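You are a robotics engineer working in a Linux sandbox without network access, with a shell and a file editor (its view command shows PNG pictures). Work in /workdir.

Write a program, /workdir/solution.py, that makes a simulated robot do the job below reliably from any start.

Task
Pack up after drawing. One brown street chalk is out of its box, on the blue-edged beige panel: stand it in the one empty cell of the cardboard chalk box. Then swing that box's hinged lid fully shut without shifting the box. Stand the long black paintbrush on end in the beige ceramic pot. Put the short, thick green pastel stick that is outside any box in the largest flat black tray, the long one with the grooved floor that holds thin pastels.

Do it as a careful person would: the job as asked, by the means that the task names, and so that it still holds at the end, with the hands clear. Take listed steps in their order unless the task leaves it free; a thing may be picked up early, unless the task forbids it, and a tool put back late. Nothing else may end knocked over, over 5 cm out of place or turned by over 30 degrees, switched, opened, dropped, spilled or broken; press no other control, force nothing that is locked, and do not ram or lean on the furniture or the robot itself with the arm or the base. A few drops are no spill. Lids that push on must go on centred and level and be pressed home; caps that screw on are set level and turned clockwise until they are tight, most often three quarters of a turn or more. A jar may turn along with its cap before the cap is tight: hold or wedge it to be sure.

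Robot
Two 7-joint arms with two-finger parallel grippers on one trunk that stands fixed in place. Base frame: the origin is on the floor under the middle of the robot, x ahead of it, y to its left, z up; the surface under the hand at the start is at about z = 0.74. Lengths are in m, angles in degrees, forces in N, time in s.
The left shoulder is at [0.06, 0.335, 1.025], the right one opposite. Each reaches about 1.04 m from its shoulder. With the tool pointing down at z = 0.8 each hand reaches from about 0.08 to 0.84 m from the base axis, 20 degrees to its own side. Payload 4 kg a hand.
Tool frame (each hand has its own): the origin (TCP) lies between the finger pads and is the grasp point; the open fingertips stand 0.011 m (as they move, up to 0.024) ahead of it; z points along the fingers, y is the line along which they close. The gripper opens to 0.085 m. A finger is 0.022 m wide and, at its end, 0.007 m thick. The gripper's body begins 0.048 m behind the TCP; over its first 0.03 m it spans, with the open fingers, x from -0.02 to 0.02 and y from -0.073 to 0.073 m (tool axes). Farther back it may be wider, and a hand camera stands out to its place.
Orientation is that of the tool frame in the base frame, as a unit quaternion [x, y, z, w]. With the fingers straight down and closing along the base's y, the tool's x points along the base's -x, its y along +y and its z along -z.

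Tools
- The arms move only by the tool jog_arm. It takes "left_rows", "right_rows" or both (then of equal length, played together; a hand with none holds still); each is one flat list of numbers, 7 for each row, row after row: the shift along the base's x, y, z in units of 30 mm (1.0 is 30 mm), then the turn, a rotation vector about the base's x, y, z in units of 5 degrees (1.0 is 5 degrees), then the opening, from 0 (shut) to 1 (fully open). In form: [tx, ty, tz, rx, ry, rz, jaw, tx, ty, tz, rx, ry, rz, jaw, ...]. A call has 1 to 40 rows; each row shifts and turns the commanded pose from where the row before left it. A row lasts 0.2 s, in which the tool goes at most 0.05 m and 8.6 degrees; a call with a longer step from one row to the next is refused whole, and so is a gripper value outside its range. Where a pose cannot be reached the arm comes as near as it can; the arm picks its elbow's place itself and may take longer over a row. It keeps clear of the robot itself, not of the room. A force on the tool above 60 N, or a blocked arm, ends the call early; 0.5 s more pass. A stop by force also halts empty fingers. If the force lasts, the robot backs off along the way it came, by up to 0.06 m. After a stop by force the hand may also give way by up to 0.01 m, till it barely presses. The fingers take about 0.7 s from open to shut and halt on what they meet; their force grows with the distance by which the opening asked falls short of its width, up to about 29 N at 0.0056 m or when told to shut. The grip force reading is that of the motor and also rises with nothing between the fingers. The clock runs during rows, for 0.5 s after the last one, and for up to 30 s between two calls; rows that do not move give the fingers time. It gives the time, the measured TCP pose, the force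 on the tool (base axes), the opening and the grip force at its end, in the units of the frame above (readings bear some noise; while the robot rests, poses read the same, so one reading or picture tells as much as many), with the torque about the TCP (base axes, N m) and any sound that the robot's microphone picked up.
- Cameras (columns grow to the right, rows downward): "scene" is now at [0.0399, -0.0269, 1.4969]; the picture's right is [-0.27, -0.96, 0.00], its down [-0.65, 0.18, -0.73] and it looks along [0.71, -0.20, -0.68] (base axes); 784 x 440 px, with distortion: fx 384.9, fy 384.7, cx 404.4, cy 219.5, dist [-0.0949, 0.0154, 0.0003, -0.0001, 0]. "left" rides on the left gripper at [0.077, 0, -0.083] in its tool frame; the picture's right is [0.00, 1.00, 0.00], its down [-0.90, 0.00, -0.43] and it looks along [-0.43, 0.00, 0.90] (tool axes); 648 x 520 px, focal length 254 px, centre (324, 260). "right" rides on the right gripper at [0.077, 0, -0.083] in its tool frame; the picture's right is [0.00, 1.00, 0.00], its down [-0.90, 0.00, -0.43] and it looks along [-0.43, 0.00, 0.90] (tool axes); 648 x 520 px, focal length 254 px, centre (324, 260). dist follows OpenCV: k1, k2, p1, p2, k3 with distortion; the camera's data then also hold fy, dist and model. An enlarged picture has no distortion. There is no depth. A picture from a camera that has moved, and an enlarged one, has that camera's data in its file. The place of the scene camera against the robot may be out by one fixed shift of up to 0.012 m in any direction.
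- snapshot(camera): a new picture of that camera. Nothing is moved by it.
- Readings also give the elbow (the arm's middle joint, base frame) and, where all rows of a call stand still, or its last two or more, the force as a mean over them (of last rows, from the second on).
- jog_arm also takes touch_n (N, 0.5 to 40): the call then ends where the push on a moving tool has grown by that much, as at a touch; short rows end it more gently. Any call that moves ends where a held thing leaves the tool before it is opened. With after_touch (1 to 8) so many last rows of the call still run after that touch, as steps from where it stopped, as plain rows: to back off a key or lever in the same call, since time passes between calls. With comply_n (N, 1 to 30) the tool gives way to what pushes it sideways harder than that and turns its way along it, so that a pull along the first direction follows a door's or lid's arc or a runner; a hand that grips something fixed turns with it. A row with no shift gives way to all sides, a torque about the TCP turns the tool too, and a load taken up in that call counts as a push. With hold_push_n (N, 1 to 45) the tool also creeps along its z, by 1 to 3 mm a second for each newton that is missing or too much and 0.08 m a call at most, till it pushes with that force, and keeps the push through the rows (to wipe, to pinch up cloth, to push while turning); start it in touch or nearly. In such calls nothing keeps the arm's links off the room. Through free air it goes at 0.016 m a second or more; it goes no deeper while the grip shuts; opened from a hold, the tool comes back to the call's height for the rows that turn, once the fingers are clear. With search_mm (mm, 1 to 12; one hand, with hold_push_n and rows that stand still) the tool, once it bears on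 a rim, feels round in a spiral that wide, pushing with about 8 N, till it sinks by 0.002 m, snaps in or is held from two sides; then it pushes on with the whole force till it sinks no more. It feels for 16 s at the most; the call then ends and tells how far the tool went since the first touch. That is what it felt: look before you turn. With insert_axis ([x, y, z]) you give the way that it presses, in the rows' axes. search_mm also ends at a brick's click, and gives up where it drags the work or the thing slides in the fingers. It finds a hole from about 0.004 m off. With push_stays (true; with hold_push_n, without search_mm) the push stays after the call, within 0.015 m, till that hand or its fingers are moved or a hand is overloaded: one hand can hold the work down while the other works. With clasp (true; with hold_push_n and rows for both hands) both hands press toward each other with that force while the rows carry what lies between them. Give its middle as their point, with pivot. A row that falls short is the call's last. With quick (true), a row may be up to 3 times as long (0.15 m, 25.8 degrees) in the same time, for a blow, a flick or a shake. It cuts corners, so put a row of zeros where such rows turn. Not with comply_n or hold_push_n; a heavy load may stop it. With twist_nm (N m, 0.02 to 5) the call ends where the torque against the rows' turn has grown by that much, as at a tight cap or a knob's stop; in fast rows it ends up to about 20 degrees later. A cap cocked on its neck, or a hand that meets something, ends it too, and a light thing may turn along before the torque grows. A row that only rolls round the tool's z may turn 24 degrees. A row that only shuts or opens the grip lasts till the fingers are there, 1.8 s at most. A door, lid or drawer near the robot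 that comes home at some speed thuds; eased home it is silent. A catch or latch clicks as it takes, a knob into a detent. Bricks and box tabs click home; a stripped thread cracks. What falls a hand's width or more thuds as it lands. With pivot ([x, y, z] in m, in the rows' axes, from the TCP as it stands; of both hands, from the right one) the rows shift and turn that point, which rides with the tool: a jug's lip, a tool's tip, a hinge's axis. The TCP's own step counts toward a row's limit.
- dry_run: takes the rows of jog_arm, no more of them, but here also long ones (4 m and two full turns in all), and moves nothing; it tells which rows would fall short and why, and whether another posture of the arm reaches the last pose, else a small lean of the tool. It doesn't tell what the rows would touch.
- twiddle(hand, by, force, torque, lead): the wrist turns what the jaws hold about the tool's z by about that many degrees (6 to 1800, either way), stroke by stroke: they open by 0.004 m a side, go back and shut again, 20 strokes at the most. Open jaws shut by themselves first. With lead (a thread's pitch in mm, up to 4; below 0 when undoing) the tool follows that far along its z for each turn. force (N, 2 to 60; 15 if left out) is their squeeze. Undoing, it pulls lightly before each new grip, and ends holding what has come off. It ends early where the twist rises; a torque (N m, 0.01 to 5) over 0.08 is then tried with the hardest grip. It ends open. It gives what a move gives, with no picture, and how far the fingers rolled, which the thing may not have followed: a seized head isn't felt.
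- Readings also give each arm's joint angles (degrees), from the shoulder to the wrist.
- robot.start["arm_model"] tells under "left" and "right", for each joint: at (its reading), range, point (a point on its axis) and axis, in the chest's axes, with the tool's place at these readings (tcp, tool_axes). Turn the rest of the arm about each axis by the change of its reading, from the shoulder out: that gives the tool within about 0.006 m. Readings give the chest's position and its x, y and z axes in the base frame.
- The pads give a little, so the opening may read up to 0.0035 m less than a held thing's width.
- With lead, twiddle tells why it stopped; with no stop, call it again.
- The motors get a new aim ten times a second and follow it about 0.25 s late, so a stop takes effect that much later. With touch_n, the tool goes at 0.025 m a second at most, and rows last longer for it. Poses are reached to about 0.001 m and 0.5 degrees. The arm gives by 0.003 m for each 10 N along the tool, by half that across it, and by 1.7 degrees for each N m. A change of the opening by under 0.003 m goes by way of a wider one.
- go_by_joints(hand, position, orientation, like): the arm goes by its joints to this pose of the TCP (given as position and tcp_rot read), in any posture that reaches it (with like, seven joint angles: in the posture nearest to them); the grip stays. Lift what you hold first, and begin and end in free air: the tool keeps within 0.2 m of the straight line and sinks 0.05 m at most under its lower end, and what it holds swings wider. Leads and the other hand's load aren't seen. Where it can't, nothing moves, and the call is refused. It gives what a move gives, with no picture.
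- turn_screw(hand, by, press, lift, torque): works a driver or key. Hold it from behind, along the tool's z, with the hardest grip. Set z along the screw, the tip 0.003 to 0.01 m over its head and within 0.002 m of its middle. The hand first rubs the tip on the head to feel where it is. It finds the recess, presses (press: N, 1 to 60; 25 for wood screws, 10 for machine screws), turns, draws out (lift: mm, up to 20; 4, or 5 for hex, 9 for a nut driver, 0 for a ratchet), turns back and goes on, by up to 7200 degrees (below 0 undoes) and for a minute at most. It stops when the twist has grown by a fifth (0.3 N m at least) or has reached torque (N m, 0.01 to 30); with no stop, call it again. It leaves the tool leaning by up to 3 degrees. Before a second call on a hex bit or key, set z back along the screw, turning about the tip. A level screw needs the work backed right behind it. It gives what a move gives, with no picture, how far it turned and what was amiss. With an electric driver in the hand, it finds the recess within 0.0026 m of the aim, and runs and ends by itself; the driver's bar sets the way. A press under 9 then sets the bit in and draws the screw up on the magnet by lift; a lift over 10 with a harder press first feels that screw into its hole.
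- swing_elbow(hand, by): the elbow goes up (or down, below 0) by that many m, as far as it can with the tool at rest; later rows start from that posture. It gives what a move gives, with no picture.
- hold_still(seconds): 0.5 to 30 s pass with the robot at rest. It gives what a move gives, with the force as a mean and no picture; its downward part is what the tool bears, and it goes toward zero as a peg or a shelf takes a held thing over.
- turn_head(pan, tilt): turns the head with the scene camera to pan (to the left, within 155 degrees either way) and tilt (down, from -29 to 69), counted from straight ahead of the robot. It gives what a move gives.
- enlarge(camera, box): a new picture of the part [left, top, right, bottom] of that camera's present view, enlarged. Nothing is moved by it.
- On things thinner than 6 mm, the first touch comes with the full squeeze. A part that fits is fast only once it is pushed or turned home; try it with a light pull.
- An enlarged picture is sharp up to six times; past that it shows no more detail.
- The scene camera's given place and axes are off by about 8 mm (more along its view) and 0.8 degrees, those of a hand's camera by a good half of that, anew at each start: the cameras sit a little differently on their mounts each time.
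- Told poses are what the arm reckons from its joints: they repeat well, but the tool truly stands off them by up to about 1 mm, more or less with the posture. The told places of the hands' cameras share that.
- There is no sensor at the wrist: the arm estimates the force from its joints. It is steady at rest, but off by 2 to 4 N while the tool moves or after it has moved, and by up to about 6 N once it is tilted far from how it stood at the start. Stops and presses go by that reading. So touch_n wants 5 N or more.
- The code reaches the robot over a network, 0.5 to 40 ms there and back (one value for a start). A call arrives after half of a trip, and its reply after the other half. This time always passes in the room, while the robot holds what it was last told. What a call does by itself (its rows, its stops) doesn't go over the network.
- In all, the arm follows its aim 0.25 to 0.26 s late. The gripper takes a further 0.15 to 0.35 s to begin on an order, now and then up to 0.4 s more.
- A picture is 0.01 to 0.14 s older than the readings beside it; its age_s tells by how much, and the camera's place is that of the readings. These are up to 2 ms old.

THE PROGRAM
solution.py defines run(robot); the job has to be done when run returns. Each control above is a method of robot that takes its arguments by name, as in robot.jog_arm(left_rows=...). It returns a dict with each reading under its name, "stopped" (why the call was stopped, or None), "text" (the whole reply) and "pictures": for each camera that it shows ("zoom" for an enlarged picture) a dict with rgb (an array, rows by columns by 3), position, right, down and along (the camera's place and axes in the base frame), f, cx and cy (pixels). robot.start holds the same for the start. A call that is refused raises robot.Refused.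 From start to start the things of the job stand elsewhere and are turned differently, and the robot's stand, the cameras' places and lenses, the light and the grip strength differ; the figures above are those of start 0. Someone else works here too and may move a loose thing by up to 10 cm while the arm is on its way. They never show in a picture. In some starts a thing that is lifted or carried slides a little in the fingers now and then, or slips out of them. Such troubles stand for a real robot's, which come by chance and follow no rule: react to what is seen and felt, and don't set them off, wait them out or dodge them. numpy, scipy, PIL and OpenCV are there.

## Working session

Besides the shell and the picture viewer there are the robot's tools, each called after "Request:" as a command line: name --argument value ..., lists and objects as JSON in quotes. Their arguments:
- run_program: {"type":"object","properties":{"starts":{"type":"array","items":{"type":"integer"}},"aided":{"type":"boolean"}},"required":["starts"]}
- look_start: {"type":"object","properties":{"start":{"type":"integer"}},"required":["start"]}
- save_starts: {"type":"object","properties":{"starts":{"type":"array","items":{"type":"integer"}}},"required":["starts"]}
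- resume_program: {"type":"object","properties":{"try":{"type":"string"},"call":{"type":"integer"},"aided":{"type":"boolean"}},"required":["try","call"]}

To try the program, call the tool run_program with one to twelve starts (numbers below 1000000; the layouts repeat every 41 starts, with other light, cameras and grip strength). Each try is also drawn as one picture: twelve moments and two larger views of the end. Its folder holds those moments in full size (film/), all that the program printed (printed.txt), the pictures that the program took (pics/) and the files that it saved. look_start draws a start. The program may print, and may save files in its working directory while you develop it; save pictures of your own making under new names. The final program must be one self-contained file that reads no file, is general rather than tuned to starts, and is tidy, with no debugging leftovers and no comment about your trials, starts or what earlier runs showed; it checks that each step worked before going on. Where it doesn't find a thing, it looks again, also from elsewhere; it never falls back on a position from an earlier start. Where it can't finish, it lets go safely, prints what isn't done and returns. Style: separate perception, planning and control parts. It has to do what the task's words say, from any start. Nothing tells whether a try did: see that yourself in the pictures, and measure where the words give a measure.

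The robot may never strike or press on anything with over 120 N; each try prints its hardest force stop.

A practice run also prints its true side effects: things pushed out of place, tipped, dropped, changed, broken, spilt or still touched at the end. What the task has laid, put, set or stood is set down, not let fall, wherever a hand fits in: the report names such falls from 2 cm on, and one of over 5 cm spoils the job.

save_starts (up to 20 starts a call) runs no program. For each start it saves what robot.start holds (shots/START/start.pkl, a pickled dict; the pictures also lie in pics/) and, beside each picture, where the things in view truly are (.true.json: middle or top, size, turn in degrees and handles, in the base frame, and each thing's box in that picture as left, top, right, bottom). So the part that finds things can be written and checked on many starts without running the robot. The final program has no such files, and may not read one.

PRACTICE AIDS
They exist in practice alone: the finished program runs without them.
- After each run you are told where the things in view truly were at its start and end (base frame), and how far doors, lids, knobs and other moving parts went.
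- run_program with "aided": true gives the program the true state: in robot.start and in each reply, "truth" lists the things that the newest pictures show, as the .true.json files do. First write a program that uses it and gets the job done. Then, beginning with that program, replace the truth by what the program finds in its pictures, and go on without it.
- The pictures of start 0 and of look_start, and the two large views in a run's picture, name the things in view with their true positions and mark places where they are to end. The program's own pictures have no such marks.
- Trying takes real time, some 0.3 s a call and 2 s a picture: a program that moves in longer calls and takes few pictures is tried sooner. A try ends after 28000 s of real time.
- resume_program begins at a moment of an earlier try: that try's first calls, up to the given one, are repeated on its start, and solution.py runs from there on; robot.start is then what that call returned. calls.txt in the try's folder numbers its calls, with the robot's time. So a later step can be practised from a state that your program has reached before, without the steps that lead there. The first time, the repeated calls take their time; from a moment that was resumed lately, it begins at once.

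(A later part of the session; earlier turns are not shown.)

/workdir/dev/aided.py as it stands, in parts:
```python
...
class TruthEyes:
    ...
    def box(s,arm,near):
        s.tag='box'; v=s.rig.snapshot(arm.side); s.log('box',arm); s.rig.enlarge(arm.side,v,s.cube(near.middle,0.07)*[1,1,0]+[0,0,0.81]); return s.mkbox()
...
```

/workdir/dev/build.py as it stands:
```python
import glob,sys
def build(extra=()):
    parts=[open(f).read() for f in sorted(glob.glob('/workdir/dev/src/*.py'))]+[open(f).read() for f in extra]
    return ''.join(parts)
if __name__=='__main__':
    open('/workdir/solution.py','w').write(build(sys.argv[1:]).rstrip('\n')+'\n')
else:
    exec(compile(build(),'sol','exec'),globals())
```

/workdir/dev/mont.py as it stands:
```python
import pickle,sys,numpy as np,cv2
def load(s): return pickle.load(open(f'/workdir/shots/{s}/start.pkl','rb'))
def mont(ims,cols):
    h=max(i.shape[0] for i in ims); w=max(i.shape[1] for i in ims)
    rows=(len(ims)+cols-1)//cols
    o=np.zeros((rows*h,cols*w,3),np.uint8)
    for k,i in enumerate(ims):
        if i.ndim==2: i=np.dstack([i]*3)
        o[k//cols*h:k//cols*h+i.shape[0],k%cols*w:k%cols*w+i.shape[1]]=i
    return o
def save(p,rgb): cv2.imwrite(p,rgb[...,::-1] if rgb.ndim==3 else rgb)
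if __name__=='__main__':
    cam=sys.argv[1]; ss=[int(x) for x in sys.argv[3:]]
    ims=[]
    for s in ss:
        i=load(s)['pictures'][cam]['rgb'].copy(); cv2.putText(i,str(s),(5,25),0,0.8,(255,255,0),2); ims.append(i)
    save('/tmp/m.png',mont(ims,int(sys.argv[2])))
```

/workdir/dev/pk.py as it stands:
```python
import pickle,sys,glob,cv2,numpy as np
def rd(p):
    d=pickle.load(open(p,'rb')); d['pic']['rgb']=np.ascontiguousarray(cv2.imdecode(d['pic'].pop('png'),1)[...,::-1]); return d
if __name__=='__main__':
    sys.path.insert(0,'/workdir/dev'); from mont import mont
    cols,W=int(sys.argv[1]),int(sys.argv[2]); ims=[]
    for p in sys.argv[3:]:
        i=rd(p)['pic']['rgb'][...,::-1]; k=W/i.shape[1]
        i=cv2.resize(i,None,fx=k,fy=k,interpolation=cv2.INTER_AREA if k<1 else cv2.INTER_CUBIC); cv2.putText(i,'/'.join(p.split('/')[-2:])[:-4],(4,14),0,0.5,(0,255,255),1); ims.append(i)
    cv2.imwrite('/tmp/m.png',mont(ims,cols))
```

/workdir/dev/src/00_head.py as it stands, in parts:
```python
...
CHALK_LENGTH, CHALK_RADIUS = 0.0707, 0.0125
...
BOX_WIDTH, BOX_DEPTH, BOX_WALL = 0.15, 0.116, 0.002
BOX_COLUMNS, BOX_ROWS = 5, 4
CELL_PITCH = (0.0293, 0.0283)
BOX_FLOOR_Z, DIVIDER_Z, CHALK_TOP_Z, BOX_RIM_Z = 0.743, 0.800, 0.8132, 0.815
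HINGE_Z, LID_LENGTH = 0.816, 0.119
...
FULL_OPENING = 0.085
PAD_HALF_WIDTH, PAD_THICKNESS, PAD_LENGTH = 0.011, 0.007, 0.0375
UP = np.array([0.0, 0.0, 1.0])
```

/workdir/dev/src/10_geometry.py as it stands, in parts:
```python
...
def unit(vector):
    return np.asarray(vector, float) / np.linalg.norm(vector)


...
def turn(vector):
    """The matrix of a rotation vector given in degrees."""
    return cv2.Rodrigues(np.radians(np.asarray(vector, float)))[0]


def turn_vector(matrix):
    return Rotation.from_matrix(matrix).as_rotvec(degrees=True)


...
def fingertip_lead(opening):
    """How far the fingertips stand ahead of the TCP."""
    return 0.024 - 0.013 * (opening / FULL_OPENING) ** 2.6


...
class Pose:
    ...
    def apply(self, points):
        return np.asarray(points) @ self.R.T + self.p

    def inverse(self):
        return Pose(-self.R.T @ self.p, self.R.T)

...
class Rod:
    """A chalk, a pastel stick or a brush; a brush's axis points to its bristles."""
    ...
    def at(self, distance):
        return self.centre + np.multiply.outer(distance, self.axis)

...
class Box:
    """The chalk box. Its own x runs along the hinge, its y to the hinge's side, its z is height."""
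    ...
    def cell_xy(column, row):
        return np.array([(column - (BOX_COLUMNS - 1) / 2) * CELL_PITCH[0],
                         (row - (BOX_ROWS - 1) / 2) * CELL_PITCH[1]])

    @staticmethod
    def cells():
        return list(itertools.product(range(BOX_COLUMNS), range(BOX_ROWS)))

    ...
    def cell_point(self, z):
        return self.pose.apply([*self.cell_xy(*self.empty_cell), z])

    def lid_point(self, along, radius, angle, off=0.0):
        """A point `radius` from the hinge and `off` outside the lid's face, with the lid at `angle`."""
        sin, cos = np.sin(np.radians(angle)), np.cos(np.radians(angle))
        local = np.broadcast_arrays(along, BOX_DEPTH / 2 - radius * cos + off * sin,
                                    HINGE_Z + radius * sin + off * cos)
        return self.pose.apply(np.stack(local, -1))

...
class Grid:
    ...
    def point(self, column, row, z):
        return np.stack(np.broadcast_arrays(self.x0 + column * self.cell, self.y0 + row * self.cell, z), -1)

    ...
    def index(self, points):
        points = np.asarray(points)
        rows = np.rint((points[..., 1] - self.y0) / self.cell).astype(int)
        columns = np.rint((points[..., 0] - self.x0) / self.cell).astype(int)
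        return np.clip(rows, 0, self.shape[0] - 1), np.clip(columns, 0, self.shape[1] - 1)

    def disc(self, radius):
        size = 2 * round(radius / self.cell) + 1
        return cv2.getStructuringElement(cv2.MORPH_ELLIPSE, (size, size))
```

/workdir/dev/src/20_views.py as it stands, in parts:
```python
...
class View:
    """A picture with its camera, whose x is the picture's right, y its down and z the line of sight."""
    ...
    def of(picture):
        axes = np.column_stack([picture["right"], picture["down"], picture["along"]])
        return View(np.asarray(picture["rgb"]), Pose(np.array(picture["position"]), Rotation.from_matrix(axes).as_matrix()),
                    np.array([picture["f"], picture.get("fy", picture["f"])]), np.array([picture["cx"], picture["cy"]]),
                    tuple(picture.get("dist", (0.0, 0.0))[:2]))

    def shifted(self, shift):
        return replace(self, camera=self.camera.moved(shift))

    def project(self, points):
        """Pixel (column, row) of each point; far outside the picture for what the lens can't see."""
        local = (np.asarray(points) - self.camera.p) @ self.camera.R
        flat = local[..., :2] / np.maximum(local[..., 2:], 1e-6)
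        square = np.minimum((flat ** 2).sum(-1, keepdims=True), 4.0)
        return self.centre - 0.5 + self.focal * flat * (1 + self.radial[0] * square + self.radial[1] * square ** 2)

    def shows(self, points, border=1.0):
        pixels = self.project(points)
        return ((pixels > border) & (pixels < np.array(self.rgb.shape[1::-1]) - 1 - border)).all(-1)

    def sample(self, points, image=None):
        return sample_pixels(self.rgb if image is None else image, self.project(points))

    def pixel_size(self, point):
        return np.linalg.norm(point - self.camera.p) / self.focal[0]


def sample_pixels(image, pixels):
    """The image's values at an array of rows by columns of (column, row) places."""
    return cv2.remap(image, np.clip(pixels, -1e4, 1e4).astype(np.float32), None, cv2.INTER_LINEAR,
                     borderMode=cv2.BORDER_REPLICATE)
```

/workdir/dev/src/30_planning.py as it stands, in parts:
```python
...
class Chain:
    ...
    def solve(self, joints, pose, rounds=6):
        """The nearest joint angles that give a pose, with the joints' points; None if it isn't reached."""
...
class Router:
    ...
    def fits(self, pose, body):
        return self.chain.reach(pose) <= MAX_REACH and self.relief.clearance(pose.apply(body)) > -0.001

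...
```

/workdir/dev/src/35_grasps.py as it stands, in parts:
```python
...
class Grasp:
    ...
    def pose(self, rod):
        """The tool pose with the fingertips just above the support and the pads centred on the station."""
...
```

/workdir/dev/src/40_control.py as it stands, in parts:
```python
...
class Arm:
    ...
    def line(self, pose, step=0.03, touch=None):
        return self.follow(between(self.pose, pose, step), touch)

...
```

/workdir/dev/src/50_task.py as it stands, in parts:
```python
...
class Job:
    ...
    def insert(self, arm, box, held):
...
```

View /tmp/m.png

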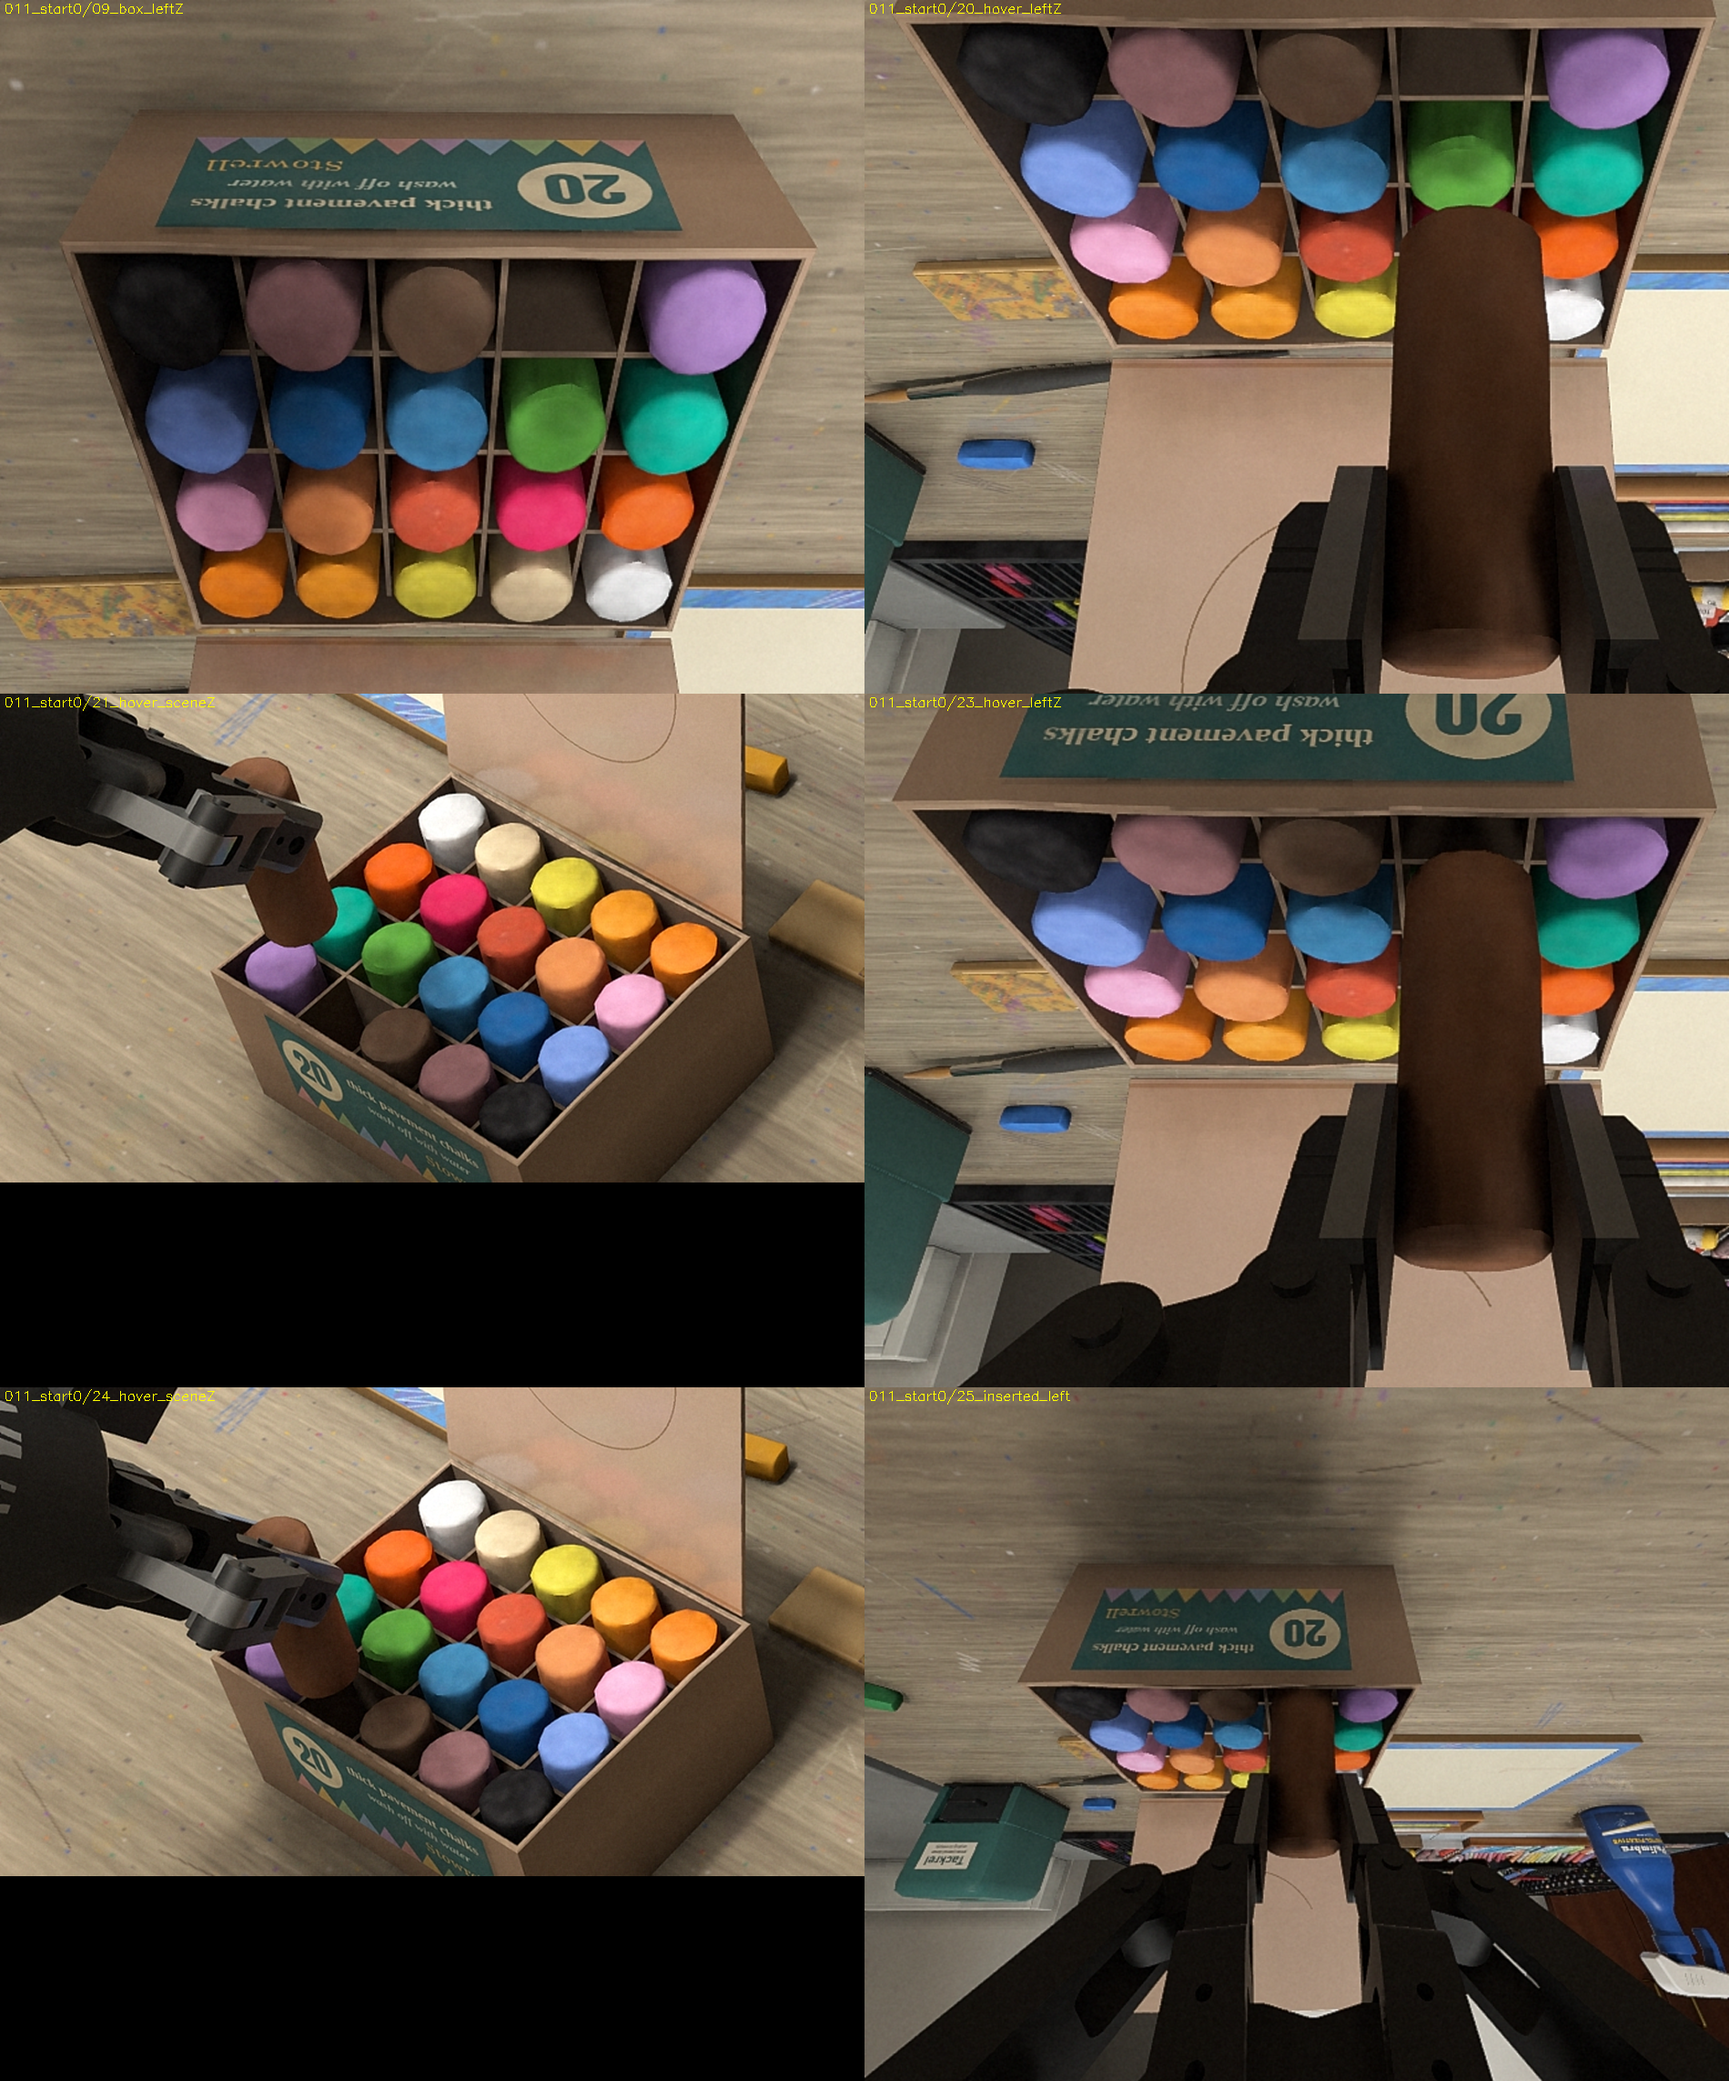

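```bash
cd /workdir/dev; cat > src/21_outlines.py <<'E'
# ======================================================================================
# Perception: fitting outlines to pictures
# ======================================================================================

@dataclass
class Outline:
    """Points on a model's lines, with the direction along the line and across it at each.

    Across the line the picture gets brighter ("rise"), has a thin bright line ("ridge") or just changes ("step").
    """
    points: np.ndarray
    along: np.ndarray
    across: np.ndarray
    look: str

    @staticmethod
    def of_lines(lines, look, spacing=0.003):
        """From (start, end, across) straight lines."""
        parts = []
        for start, end, across in np.array(lines, float):
            count = max(round(np.linalg.norm(end - start) / spacing), 2)
            points = start + np.outer((np.arange(count) + 0.5) / count, end - start)
            parts.append(np.broadcast_arrays(points, unit(end - start), across))
        return Outline(*np.concatenate(parts, axis=1), look)

    def carried(self, pose):
        return Outline(pose.apply(self.points), self.along @ pose.R.T, self.across @ pose.R.T, self.look)

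    def where(self, mask):
        return Outline(self.points[mask], self.along[mask], self.across[mask], self.look)


def locate(view, outline, reach):
    """Looks up to `reach` across the outline for its lines.

    Gives the pixels found, the normals there scaled to metres a pixel, and the contrast.
    """
    pixels = view.project(outline.points)
    tangent = view.project(outline.points + 1e-4 * outline.along) - pixels
    tangent /= np.linalg.norm(tangent, axis=1, keepdims=True) + 1e-12
    normal = tangent[:, ::-1] * [1, -1]
    normal *= np.where(((view.project(outline.points + 1e-4 * outline.across) - pixels) * normal).sum(1) < 0, -1, 1)[:, None]
    size = np.linalg.norm(outline.points - view.camera.p, axis=1, keepdims=True) / view.focal[0]
    span = max(reach / np.median(size), 2.0)
    offsets = np.arange(-np.ceil(span) - 5, np.ceil(span) + 5.1, 0.5)
    places = pixels[:, None] + offsets[:, None] * normal[:, None]
    profile = np.mean([sample_pixels(view.rgb, places + side * tangent[:, None]) for side in (-2, -1, 0, 1, 2)], axis=0)
    profile = np.sqrt(profile + 8.0)
    if outline.look == "ridge":
        width = max(1.2 * DIVIDER_THICKNESS / np.median(size), 2.0)
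        response = -ndimage.gaussian_filter1d(profile.mean(2), width, axis=1, order=2) * width ** 2 * 2
    else:
        slope = ndimage.gaussian_filter1d(profile, 2.0, axis=1, order=1) * 5
        response = slope.mean(2) if outline.look == "rise" else np.linalg.norm(slope, axis=2) / 3 ** 0.5
    peaks = (response == ndimage.maximum_filter1d(response, 3, axis=1)) & (abs(offsets) <= span)
    best = np.clip(np.argmax(peaks * response * (1 - 0.5 * (offsets / span) ** 2), axis=1), 1, len(offsets) - 2)
    rows = np.arange(len(best))
    before, top, after = (response[rows, best + step] for step in (-1, 0, 1))
    shift = offsets[best] + 0.25 * (before - after) / np.minimum(before - 2 * top + after, -1e-6)
    return pixels + shift[:, None] * normal, normal * size, top * peaks[rows, best] * view.shows(outline.points, 4)


def fit_outlines(model, spreads, reaches, noise=0.0003):
    """Fits the parameters of model(parameters) -> [(view, outline, seen)] from zero, each within about its spread.

    Gives the parameters and the share of the outline that is met by a line in the picture.
    """
    spreads = np.array(spreads, float)
    scaled = np.zeros(len(spreads))
    for reach in reaches:
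        found = [(locate(view, outline, reach), seen(view, outline)) for view, outline, seen in model(scaled * spreads)]
        masks = [visible & (contrast > 0.35) for (_, _, contrast), visible in found]

        def misses(values):
            return np.concatenate([((view.project(outline.points) - pixels) * normal).sum(1)[mask] for (view, outline, _),
                                   ((pixels, normal, _), _), mask in zip(model(values * spreads), found, masks)])

        scale = max(reach / 4, noise)
        for _ in range(3):
            miss = misses(scaled)
            slopes = np.column_stack([(misses(scaled + step) - miss) / 0.01 for step in 0.01 * np.eye(len(scaled))])
            for _ in range(4):
                weights = 0.15 / (scale ** 2 + miss ** 2)
                change = -np.linalg.solve(slopes.T @ (slopes * weights[:, None]) + np.eye(len(scaled)),
                                          slopes.T @ (weights * miss) + scaled)
                scaled, miss = scaled + change, miss + slopes @ change
    return scaled * spreads, (abs(miss) < 2 * noise).sum() / max(sum(visible.sum() for _, visible in found), 1)


def nudge(values, about):
    """The motion that shifts by the first three values and turns about a point by the last three."""
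    R = turn(values[3:6])
    return Pose(about + values[:3] - R @ about, R)


def hidden(view, points, rods):
    """Which points lie behind one of the rods, as the camera sees them."""
    mask = np.zeros(len(points), bool)
    for rod in rods:
        start, end = points - rod.centre, view.camera.p - rod.centre
        high, rise = start @ rod.axis, (end - start) @ rod.axis
        flat, run = start - np.outer(high, rod.axis), end - start - np.outer(rise, rod.axis)
        passes = np.sort((np.array([[-0.5], [0.5]]) * rod.length - high) / np.where(abs(rise) < 1e-9, 1e-9, rise), axis=0)
        nearest = np.clip(-(flat * run).sum(1) / (run * run).sum(1), *np.clip(passes, 0, 1))
        mask |= (passes[1] > 0) & (np.linalg.norm(flat + nearest[:, None] * run, axis=1) < rod.radius + 0.001)
    return mask


def rod_outline(rod, eye, ends=(-1, 1)):
    """The silhouette of a round rod as seen from a point."""
    away = eye - rod.centre
    flat = away - rod.axis * (away @ rod.axis)
    front, side = unit(flat), unit(np.cross(rod.axis, flat))
    graze = np.arccos(min(rod.radius / np.linalg.norm(flat), 1.0))
    parts = []
    for sign in (-1, 1):
        outward = np.cos(graze) * front + sign * np.sin(graze) * side
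        parts.append(np.broadcast_arrays(rod.at(np.linspace(-0.42, 0.42, 24) * rod.length) + rod.radius * outward, rod.axis, outward))
    for sign in ends:
        face_seen = (eye - rod.at(sign * rod.length / 2)) @ rod.axis * sign > 0
        angles = np.linspace(-1, 1, 11)[:, None] + np.pi * face_seen
        outward = np.cos(angles) * front + np.sin(angles) * side
        parts.append(np.broadcast_arrays(rod.at(sign * rod.length / 2) + rod.radius * outward,
                                         np.cross(rod.axis, outward), sign * rod.axis))
    return Outline(*np.concatenate(parts, axis=1), "step")


def box_outlines():
    """The inner edge of the box's rim, and the top of its dividers."""
    x, y = BOX_WIDTH / 2 - BOX_WALL, BOX_DEPTH / 2 - BOX_WALL
    rim = [line for side in (-1, 1) for line in (
        ([-x, side * y, BOX_RIM_Z], [x, side * y, BOX_RIM_Z], [0, side, 0]),
        ([side * x, -y, BOX_RIM_Z], [side * x, y, BOX_RIM_Z], [side, 0, 0]))]
    xs, ys = (Box.cell_xy(np.arange(1, BOX_COLUMNS) - 0.5, 0)[0], Box.cell_xy(0, np.arange(1, BOX_ROWS) - 0.5)[1])
    dividers = ([([at, -y, DIVIDER_Z], [at, y, DIVIDER_Z], [1, 0, 0]) for at in xs]
                + [([-x, at, DIVIDER_Z], [x, at, DIVIDER_Z], [0, 1, 0]) for at in ys])
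    return Outline.of_lines(rim, "rise"), Outline.of_lines(dividers, "ridge", 0.002)


def register_to_box(view, box, blockers=(), reaches=(0.005, 0.003, 0.0015, 0.001)):
    """The view with its camera moved so that the box in the picture falls on `box`, and how well it fits."""
    rim, dividers = (outline.carried(box.pose) for outline in box_outlines())
    blockers = list(blockers)

    def rim_seen(moved, outline):
        return moved.shows(outline.points, 4) & ~hidden(moved, outline.points, blockers)

    def divider_seen(moved, outline):
        rays = moved.camera.p - outline.points
        over_rim = box.pose.inverse().apply(outline.points + rays * (BOX_RIM_Z - DIVIDER_Z) / rays[:, 2:])
        inside = (abs(over_rim[:, :2]) < np.array([BOX_WIDTH, BOX_DEPTH]) / 2 - BOX_WALL - 0.002).all(1)
        return inside & moved.shows(outline.points, 4) & ~hidden(moved, outline.points, blockers + box.chalks())

    def model(values):
        moved = replace(view, camera=nudge(values, box.middle) @ view.camera)
        return [(moved, rim, rim_seen), (moved, dividers, divider_seen)]

    values, share = fit_outlines(model, [0.008] * 3 + [0.5, 0.5, 3.0], reaches)
    return model(values)[0][0], share


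E
python3 - <<'E'
p='src/10_geometry.py'; s=open(p).read()
s=s.replace('''        return np.array([(column - (BOX_COLUMNS - 1) / 2) * CELL_PITCH[0],
                         (row - (BOX_ROWS - 1) / 2) * CELL_PITCH[1]])
''','''        return (column - (BOX_COLUMNS - 1) / 2) * CELL_PITCH[0], (row - (BOX_ROWS - 1) / 2) * CELL_PITCH[1]
''')
s=s.replace('''    def lid_point(self''','''    def chalks(self):
        return [Rod(self.pose.apply([*self.cell_xy(*cell), CHALK_TOP_Z - CHALK_LENGTH / 2]), UP, CHALK_LENGTH, CHALK_RADIUS)
                for cell in self.cells() if cell != self.empty_cell]

    def lid_point(self''')
open(p,'w').write(s)
p='src/00_head.py'; s=open(p).read()
s=s.replace("CELL_PITCH = (0.0293, 0.0283)\n","CELL_PITCH, DIVIDER_THICKNESS = (0.0293, 0.0283), 0.0013\n")
open(p,'w').write(s)
E
cat > pt.py <<'E'
import sys,glob,time; sys.path.insert(0,'/workdir/dev')
import build; globals().update({k:v for k,v in vars(build).items() if not k.startswith('__')})
from pk import rd; from mont import mont,save
np.set_printoptions(suppress=True,precision=4,linewidth=200)
def tbox(d):
    e=d['T']['empty cell of the chalk box']; b=Box(Pose(np.zeros(3),turn(UP*e['yaw'])),d['T']['chalk box lid']['now'],(1,0))
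    c=np.array(e['top']); nom=np.array([0.6412,0.1780,0])+np.round(d['sh']/0.0177)*0.01768*[1,1,0]
    if np.linalg.norm((c-nom)[:2])<0.0012: c=nom
    b.pose.p=(c-b.cell_point(0))*[1,1,0]; return b
def tool(d,side): return Pose(np.array(d['state'][side+'_position']),Rotation.from_quat(d['state'][side+'_tcp_rot']).as_matrix())
def dots(im,pix,col,k=1,r=1.2):
    for u,v in pix:
        if abs(u)<5000 and abs(v)<5000: cv2.circle(im,(int(round(((u+.5)*k-.5)*16)),int(round(((v+.5)*k-.5)*16))),int(r*16),col,-1,cv2.LINE_AA,4)
def big(v,k): return cv2.resize(v.rgb,None,fx=k,fy=k,interpolation=cv2.INTER_CUBIC)
def files(pat): return sorted(glob.glob('/workdir/runs/'+pat+'.pkl'))
E
cat > /tmp/t3.py <<'E'
import sys; sys.path.insert(0,'/workdir/dev')
from pt import *
ims=[]
for f in files('011*/09_*')+files('011*/2[134]_*'):
    d=rd(f); v=View.of(d['pic']); b=tbox(d); t0=time.time()
    v2,sh=register_to_box(v,b,reaches=(0.015,0.008,0.005,0.003,0.0015,0.001)); C=v2.camera@v.camera.inverse()
    print(f[-25:],sh,(C.apply(b.middle)-b.middle)*1000,turn_vector(C.R),time.time()-t0)
    im=big(v2,1.5)
    for o in box_outlines():
        o=o.carried(b.pose); o=o.where(~hidden(v2,o.points,b.chalks())) if o.look=='ridge' else o
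        px,n,c=locate(v2,o,0.001); dots(im,v2.project(o.points),(0,255,0),1.5); dots(im,px[c>0.35],(255,0,0),1.5,0.8)
    ims.append(im)
save('/tmp/m.png',mont(ims,2))
E
python3 /tmp/t3.py
```

```text
1_start0/09_box_leftZ.pkl 0.7787114845938375 [ 2.4037 -3.7467 -1.5785] [0.1952 0.0026 0.4559] 0.15678834915161133
tart0/21_hover_sceneZ.pkl 0.430327868852459 [-9.5565 -6.1539  7.2455] [-0.1571 -0.3879  0.0376] 0.2125258445739746
start0/23_hover_leftZ.pkl 0.6074074074074074 [ 2.2811 -3.5903 -0.3043] [0.2399 0.2965 0.2732] 0.24868226051330566
tart0/24_hover_sceneZ.pkl 0.3760330578512397 [ 2.0974 -2.6528 -7.7669] [ 0.3458  0.0872 -0.2744] 0.1040809154510498
```

View /tmp/m.png

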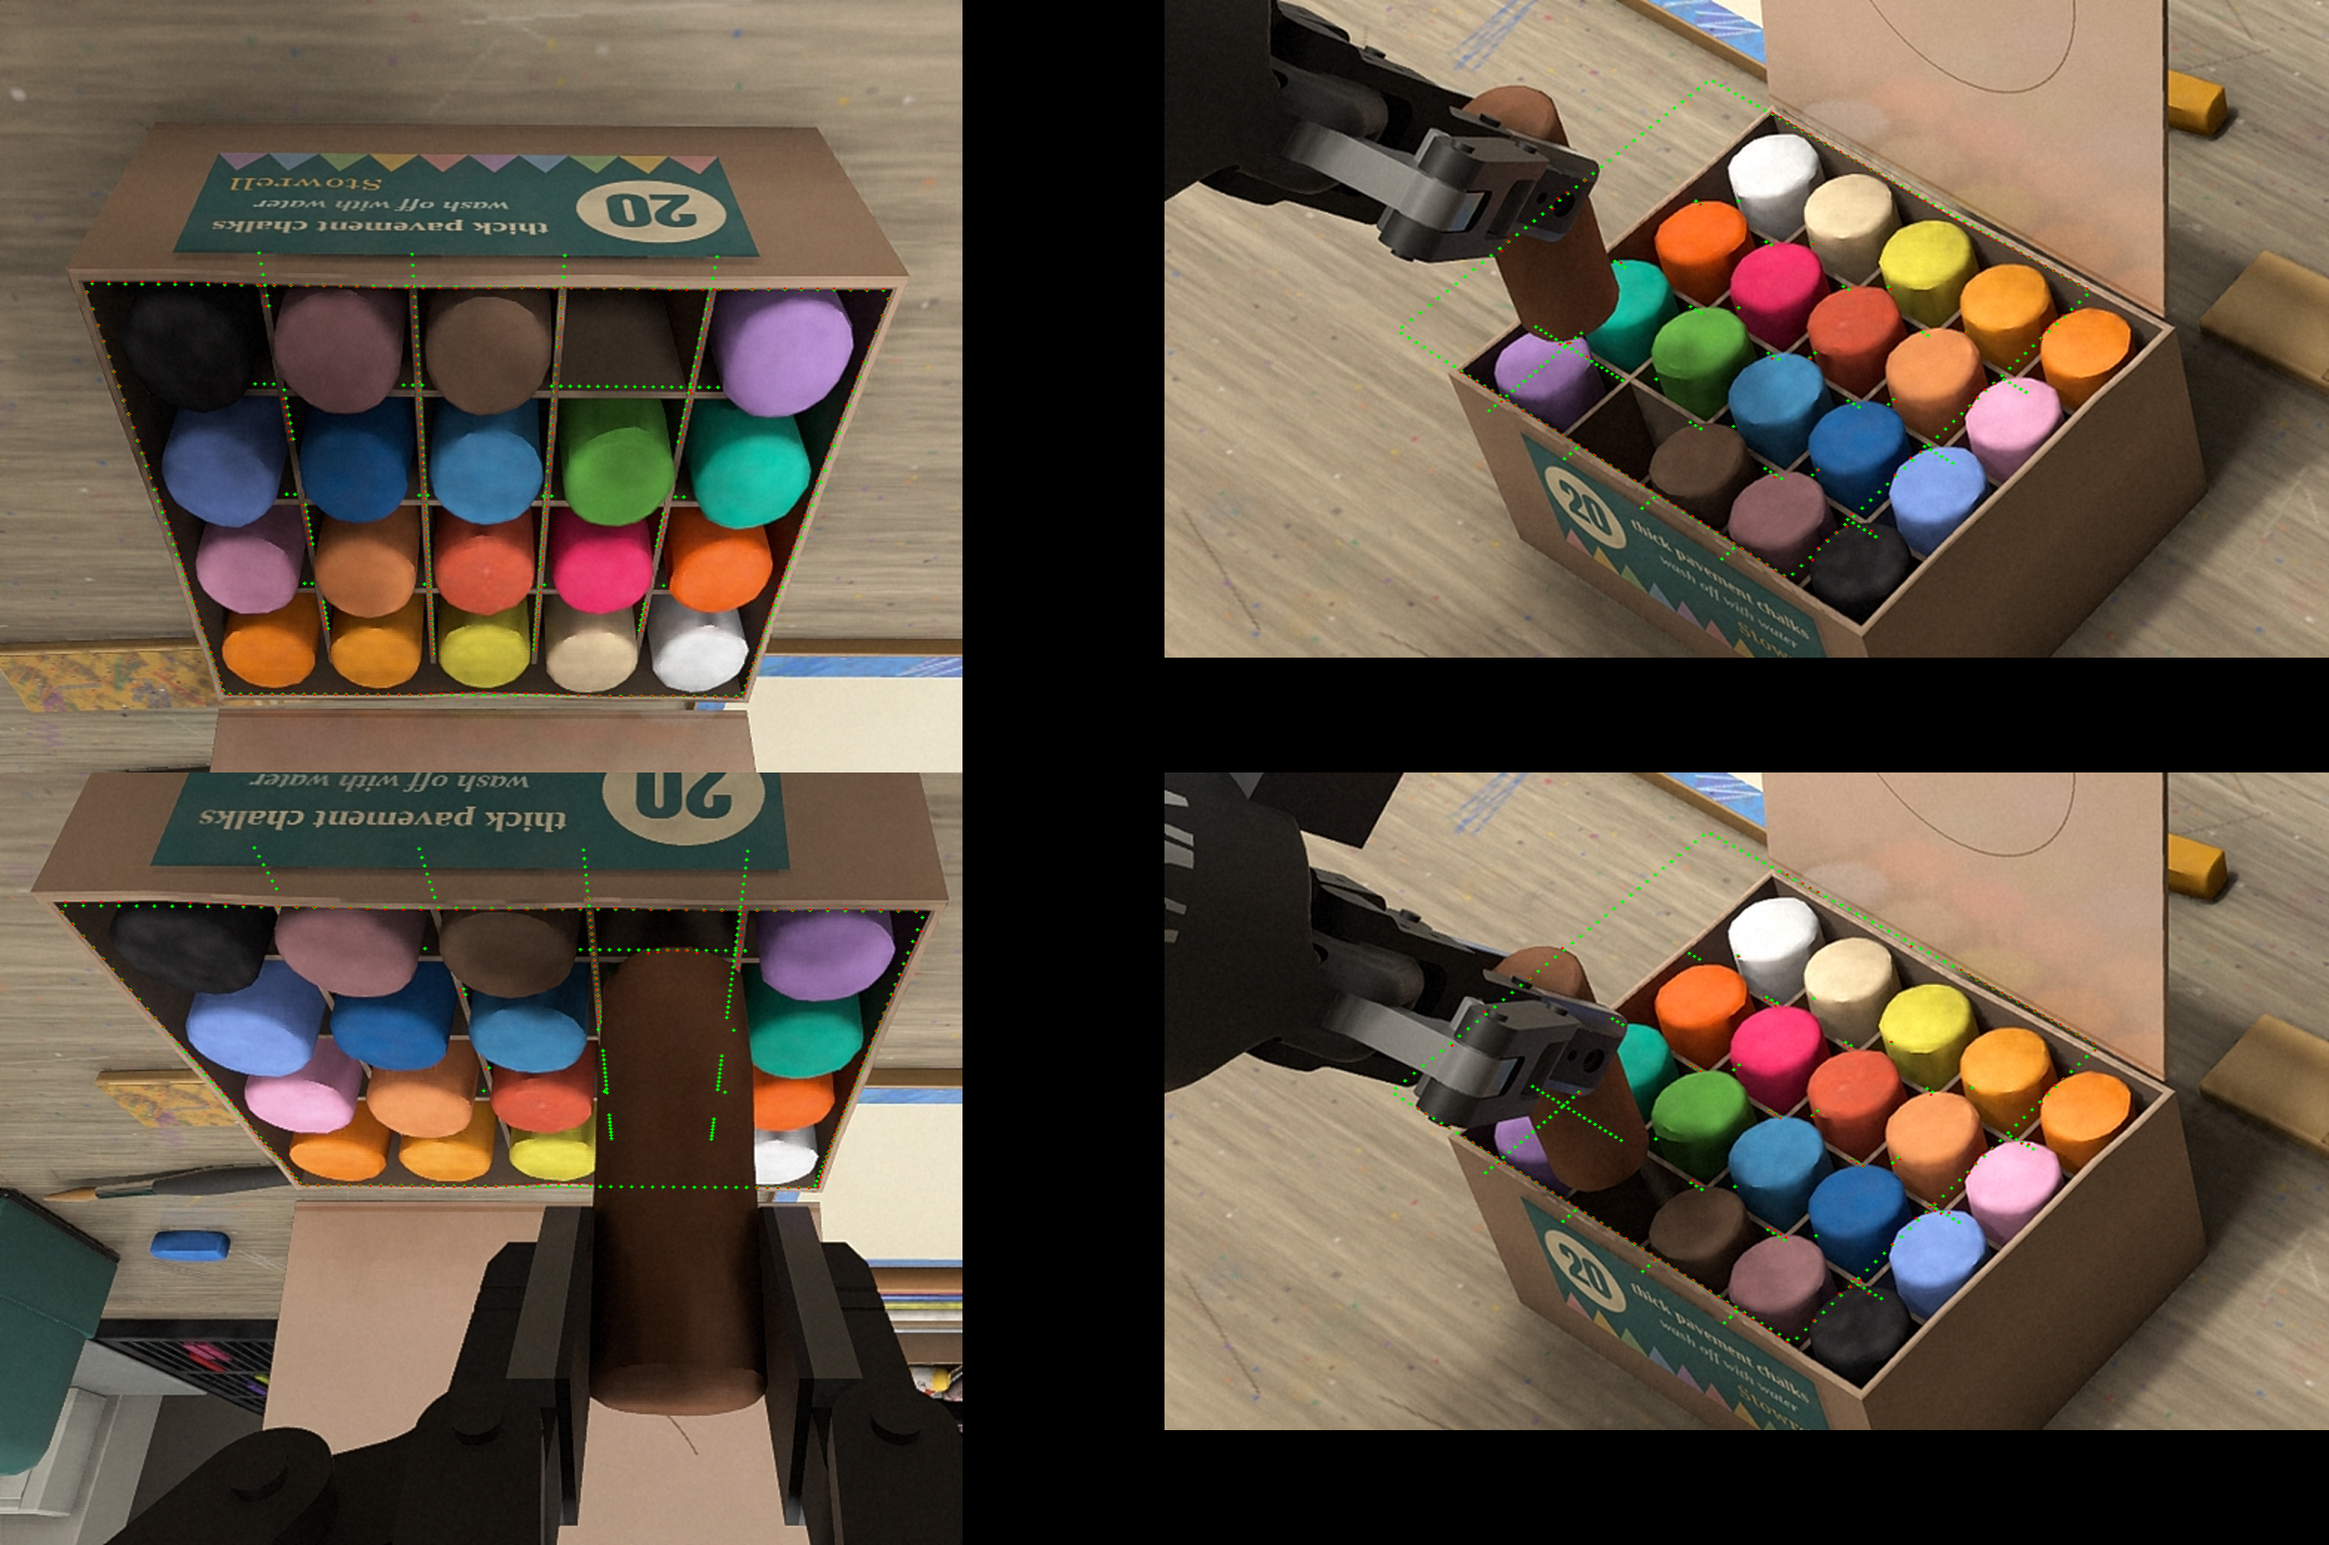

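```bash
cd /workdir/dev; python3 - <<'E'
p='src/21_outlines.py'; s=open(p).read()
s=s[:s.index("def box_outlines():")]
s+='''def all_seen(view, outline):
    return view.shows(outline.points, 4)


def fit_camera_to_fingers(view, tool):
    """The hand camera's true pose, from where the wide open fingertips are in its picture, and how well it fits."""
    x, inner, outer, tip = PAD_HALF_WIDTH, FULL_OPENING / 2, FULL_OPENING / 2 + PAD_THICKNESS, fingertip_lead(FULL_OPENING)
    lines = [np.array(line) * [1, side, 1] for side in (1, -1) for line in (
        ([x, inner, tip], [x, outer, tip], [0, 0, 1]), ([x, inner, tip], [-x, inner, tip], [0, 0, 1]),
        ([-x, inner, tip], [-x, inner, tip - 0.03], [-1, 0, 0]), ([x, outer, tip], [x, outer, tip - 0.006], [0, 1, 0]))]
    fingers = Outline.of_lines(lines, "rise", 0.001).carried(tool)

    def model(values):
        return [(view.nudged(values), fingers, all_seen)]

    values, share = fit_outlines(model, HAND_CAMERA_SPREAD, (0.009, 0.005, 0.003, 0.0015, 0.001))
    return view.nudged(values).camera, share


'''
s=s.replace('''def nudge(values, about):
    """The motion that shifts by the first three values and turns about a point by the last three."""
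    R = turn(values[3:6])
    return Pose(about + values[:3] - R @ about, R)


''','')
open(p,'w').write(s)
p='src/20_views.py'; s=open(p).read()
s=s.replace('''    def shifted(self, shift):
        return replace(self, camera=self.camera.moved(shift))
''','''    def nudged(self, values):
        """The view with its camera shifted by three values and turned by three more, in its own axes."""
        return replace(self, camera=self.camera @ Pose(values[:3], turn(values[3:6])))
''')
s=s.replace('''@dataclass
class View:''','''# How far a camera may be from its told pose: shifts and turns in its own axes.
SCENE_CAMERA_SPREAD = [0.007, 0.007, 0.01, 0.6, 0.6, 0.6]
HAND_CAMERA_SPREAD = [0.003, 0.003, 0.004, 0.3, 0.3, 0.3]


@dataclass
class View:''')
open(p,'w').write(s)
E
cat > src/22_box.py <<'E'
# ======================================================================================
# Perception: the chalk box
# ======================================================================================

def edge_field(image):
    """Edge strength up to 1 at each pixel, as a complex number whose angle is twice the edge's normal."""
    soft = cv2.GaussianBlur(np.sqrt(image.astype(np.float32) + 8), (0, 0), 0.7)
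    slope = cv2.Sobel(soft, cv2.CV_32F, 1, 0) + 1j * cv2.Sobel(soft, cv2.CV_32F, 0, 1)
    field = (slope ** 2).mean(2)
    return field / (abs(field) + 4.0)


def ring_response(field, radius):
    """How well the edges round each pixel form a circle of this radius in pixels; 1 at best."""
    ticks = np.arange(-int(radius) - 3, int(radius) + 4)
    offset = ticks + 1j * ticks[:, None]
    weight = np.exp(-(abs(offset) - radius) ** 2 / 1.5)
    kernel = weight / weight.sum() * np.exp(2j * np.angle(offset))
    return sum(cv2.filter2D(part(field).astype(np.float32), -1, part(kernel).astype(np.float32)) for part in (np.real, np.imag))


def level_edges(view, grid, z):
    """The edge field of the picture, laid flat at a height."""
    points = grid.points(z)
    blur = max(grid.cell / view.pixel_size(points.mean((0, 1))) / 2.5, 0.3)
    return edge_field(view.sample(points, cv2.GaussianBlur(view.rgb, (0, 0), blur))) * view.shows(points)


def find_open_box(view, grid):
    """The box whose cells best cover round chalk tops, or None. Its hinge is taken to face away from the camera."""
    discs = np.clip(ring_response(level_edges(view, grid, CHALK_TOP_Z), CHALK_RADIUS / grid.cell), 0, 0.45)
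    discs = cv2.GaussianBlur(cv2.dilate(discs, grid.disc(0.002)), (0, 0), 0.001 / grid.cell)
    pad = int(BOX_WIDTH / grid.cell)
    padded = np.pad(discs, pad)
    cells = np.array([[*Box.cell_xy(*cell), 0] for cell in Box.cells()])
    best = (0.0, None)
    for heading in np.arange(0, 180, 2.0):
        R = turn(UP * heading)
        offsets = pad + np.rint(cells @ R.T / grid.cell).astype(int)
        score = sum(padded[row:row + grid.shape[0], column:column + grid.shape[1]] for column, row, _ in offsets) / len(cells)
        row, column = np.unravel_index(score.argmax(), score.shape)
        if score[row, column] > best[0]:
            best = score[row, column], Pose(grid.point(column, row, 0.0), R)
    score, pose = best
    if score < 0.2:
        return None
    return Box(pose if pose.R[:, 1] @ (pose.p - view.camera.p) > 0 else pose @ Pose(np.zeros(3), turn(UP * 180)))


def box_outlines():
    """The inner edge of the box's rim, and the top of its dividers."""
    x, y = BOX_WIDTH / 2 - BOX_WALL, BOX_DEPTH / 2 - BOX_WALL
    rim = [line for side in (-1, 1) for line in (
        ([-x, side * y, BOX_RIM_Z], [x, side * y, BOX_RIM_Z], [0, side, 0]),
        ([side * x, -y, BOX_RIM_Z], [side * x, y, BOX_RIM_Z], [side, 0, 0]))]
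    xs, ys = Box.cell_xy(np.arange(1, BOX_COLUMNS) - 0.5, np.arange(1, BOX_ROWS) - 0.5)
    dividers = ([([at, -y, DIVIDER_Z], [at, y, DIVIDER_Z], [1, 0, 0]) for at in xs]
                + [([-x, at, DIVIDER_Z], [x, at, DIVIDER_Z], [0, 1, 0]) for at in ys])
    return Outline.of_lines(rim, "rise"), Outline.of_lines(dividers, "ridge", 0.002)


def seen_over_rim(view, box, points):
    rays = view.camera.p - points
    at_rim = box.pose.inverse().apply(points + rays * (BOX_RIM_Z - points[:, 2:]) / rays[:, 2:])
    return (abs(at_rim[:, :2]) < np.array([BOX_WIDTH, BOX_DEPTH]) / 2 - BOX_WALL - 0.002).all(1) & view.shows(points, 4)


def fit_box(view, box, camera_spread, box_spread=(0.02, 0.02, 5.0), blockers=()):
    """Fits both the camera and the box to the rim and the dividers. Gives the view, the box and how well they fit."""
    rim, dividers = box_outlines()

    def placed(values):
        return view.nudged(values), replace(box, pose=box.pose @ Pose(np.r_[values[6:8], 0], turn(UP * values[8])))

    def model(values):
        moved, shifted = placed(values)
        return [(moved, rim.carried(shifted.pose),
                 lambda _, line: moved.shows(line.points, 4) & ~hidden(moved, line.points, blockers)),
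                (moved, dividers.carried(shifted.pose),
                 lambda _, line: seen_over_rim(moved, shifted, line.points)
                 & ~hidden(moved, line.points, [*blockers, *shifted.chalks()]))]

    values, share = fit_outlines(model, [*camera_spread, *box_spread], (0.005, 0.003, 0.002, 0.0012, 0.001))
    return *placed(values), share


E
cat > /tmp/t3.py <<'E'
import sys; sys.path.insert(0,'/workdir/dev')
from pt import *
from mont import load
ims=[]; out=[]
for s in range(30):
    d=load(s)
    for side in('left','right'):
        v=View.of(d['pictures'][side]); T=tool({'state':d},side)
        cam,sh=fit_camera_to_fingers(v,T)
        out.append([*(T.R.T@(cam.p-v.camera.p))*1000,*turn_vector(v.camera.R.T@cam.R),sh,*T.inverse().apply(v.camera.p)*1000])
        if s in(0,5,20):
            v2=replace(v,camera=cam); im=big(v2,4)
            x, inner, outer, tip = PAD_HALF_WIDTH, FULL_OPENING / 2, FULL_OPENING / 2 + PAD_THICKNESS, fingertip_lead(FULL_OPENING)
            lines = [np.array(line) * [1, q, 1] for q in (1, -1) for line in (
        ([x, inner, tip], [x, outer, tip], [0, 0, 1]), ([x, inner, tip], [-x, inner, tip], [0, 0, 1]),
        ([-x, inner, tip], [-x, inner, tip - 0.03], [-1, 0, 0]), ([x, outer, tip], [x, outer, tip - 0.006], [0, 1, 0]))]
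            o=Outline.of_lines(lines, "rise", 0.001).carried(T); px,n,c=locate(v2,o,0.001)
            dots(im,v2.project(o.points),(0,255,0),4); dots(im,px[c>0.35],(255,0,0),4,1); ims.append(np.hstack([im[1150:1750,620:1080],im[1150:1750,1520:1980]]))
out=np.array(out); np.set_printoptions(precision=2); print(out[:14]); print(out.mean(0),out.std(0),out[:,6].min())
save('/tmp/m.png',mont(ims,2))
E
python3 /tmp/t3.py
```

```text
[[ -4.78  -2.04   4.01  -0.02   0.04   0.13   0.75  77.13  -0.15 -82.65]
 [  0.04  -2.36  -1.38  -0.04  -0.04   0.06   0.78  75.4    0.8  -82.6 ]
 [ -3.51   2.4    7.68  -0.    -0.    -0.09   0.75  76.8   -0.2  -82.9 ]
 [  1.51  -3.37  -6.08  -0.02   0.     0.19   0.67  78.3    0.1  -82.7 ]
 [  2.89  -2.49   4.13   0.07  -0.06   0.04   0.74  76.7   -0.23 -82.9 ]
 [ -0.21  -1.39   2.09  -0.    -0.11  -0.14   0.74  77.4   -1.45 -82.5 ]
 [  2.48   2.87  -4.65   0.01   0.11   0.05   0.52  77.     0.   -83.1 ]
 [  2.75   4.98  -1.75   0.01   0.08  -0.08   0.35  76.9   -1.4  -82.5 ]
 [ -0.88  -2.24  -1.83  -0.06  -0.     0.06   0.82  76.8   -0.05 -83.  ]
 [ -1.19  -2.09  -3.76  -0.05  -0.06   0.07   0.55  78.73  -0.43 -82.66]
 [  0.12   0.88  -4.43  -0.04  -0.09  -0.03   0.79  76.87  -0.03 -82.75]
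 [  1.75   1.11  -0.85   0.02   0.05   0.09   0.65  75.5   -1.2  -82.4 ]
 [  0.74   0.38  -2.04  -0.05  -0.01  -0.12   0.82  76.8   -0.3  -83.2 ]
 [ -2.78  -2.93  -0.74  -0.05  -0.05   0.04   0.7   77.97   0.74 -82.64]]
[ -0.54  -0.23  -0.02  -0.01  -0.01   0.02   0.69  76.85   0.01 -82.68] [2.97 2.42 4.49 0.05 0.09 0.16 0.11 0.91 0.77 0.59] 0.3076923076923077
```

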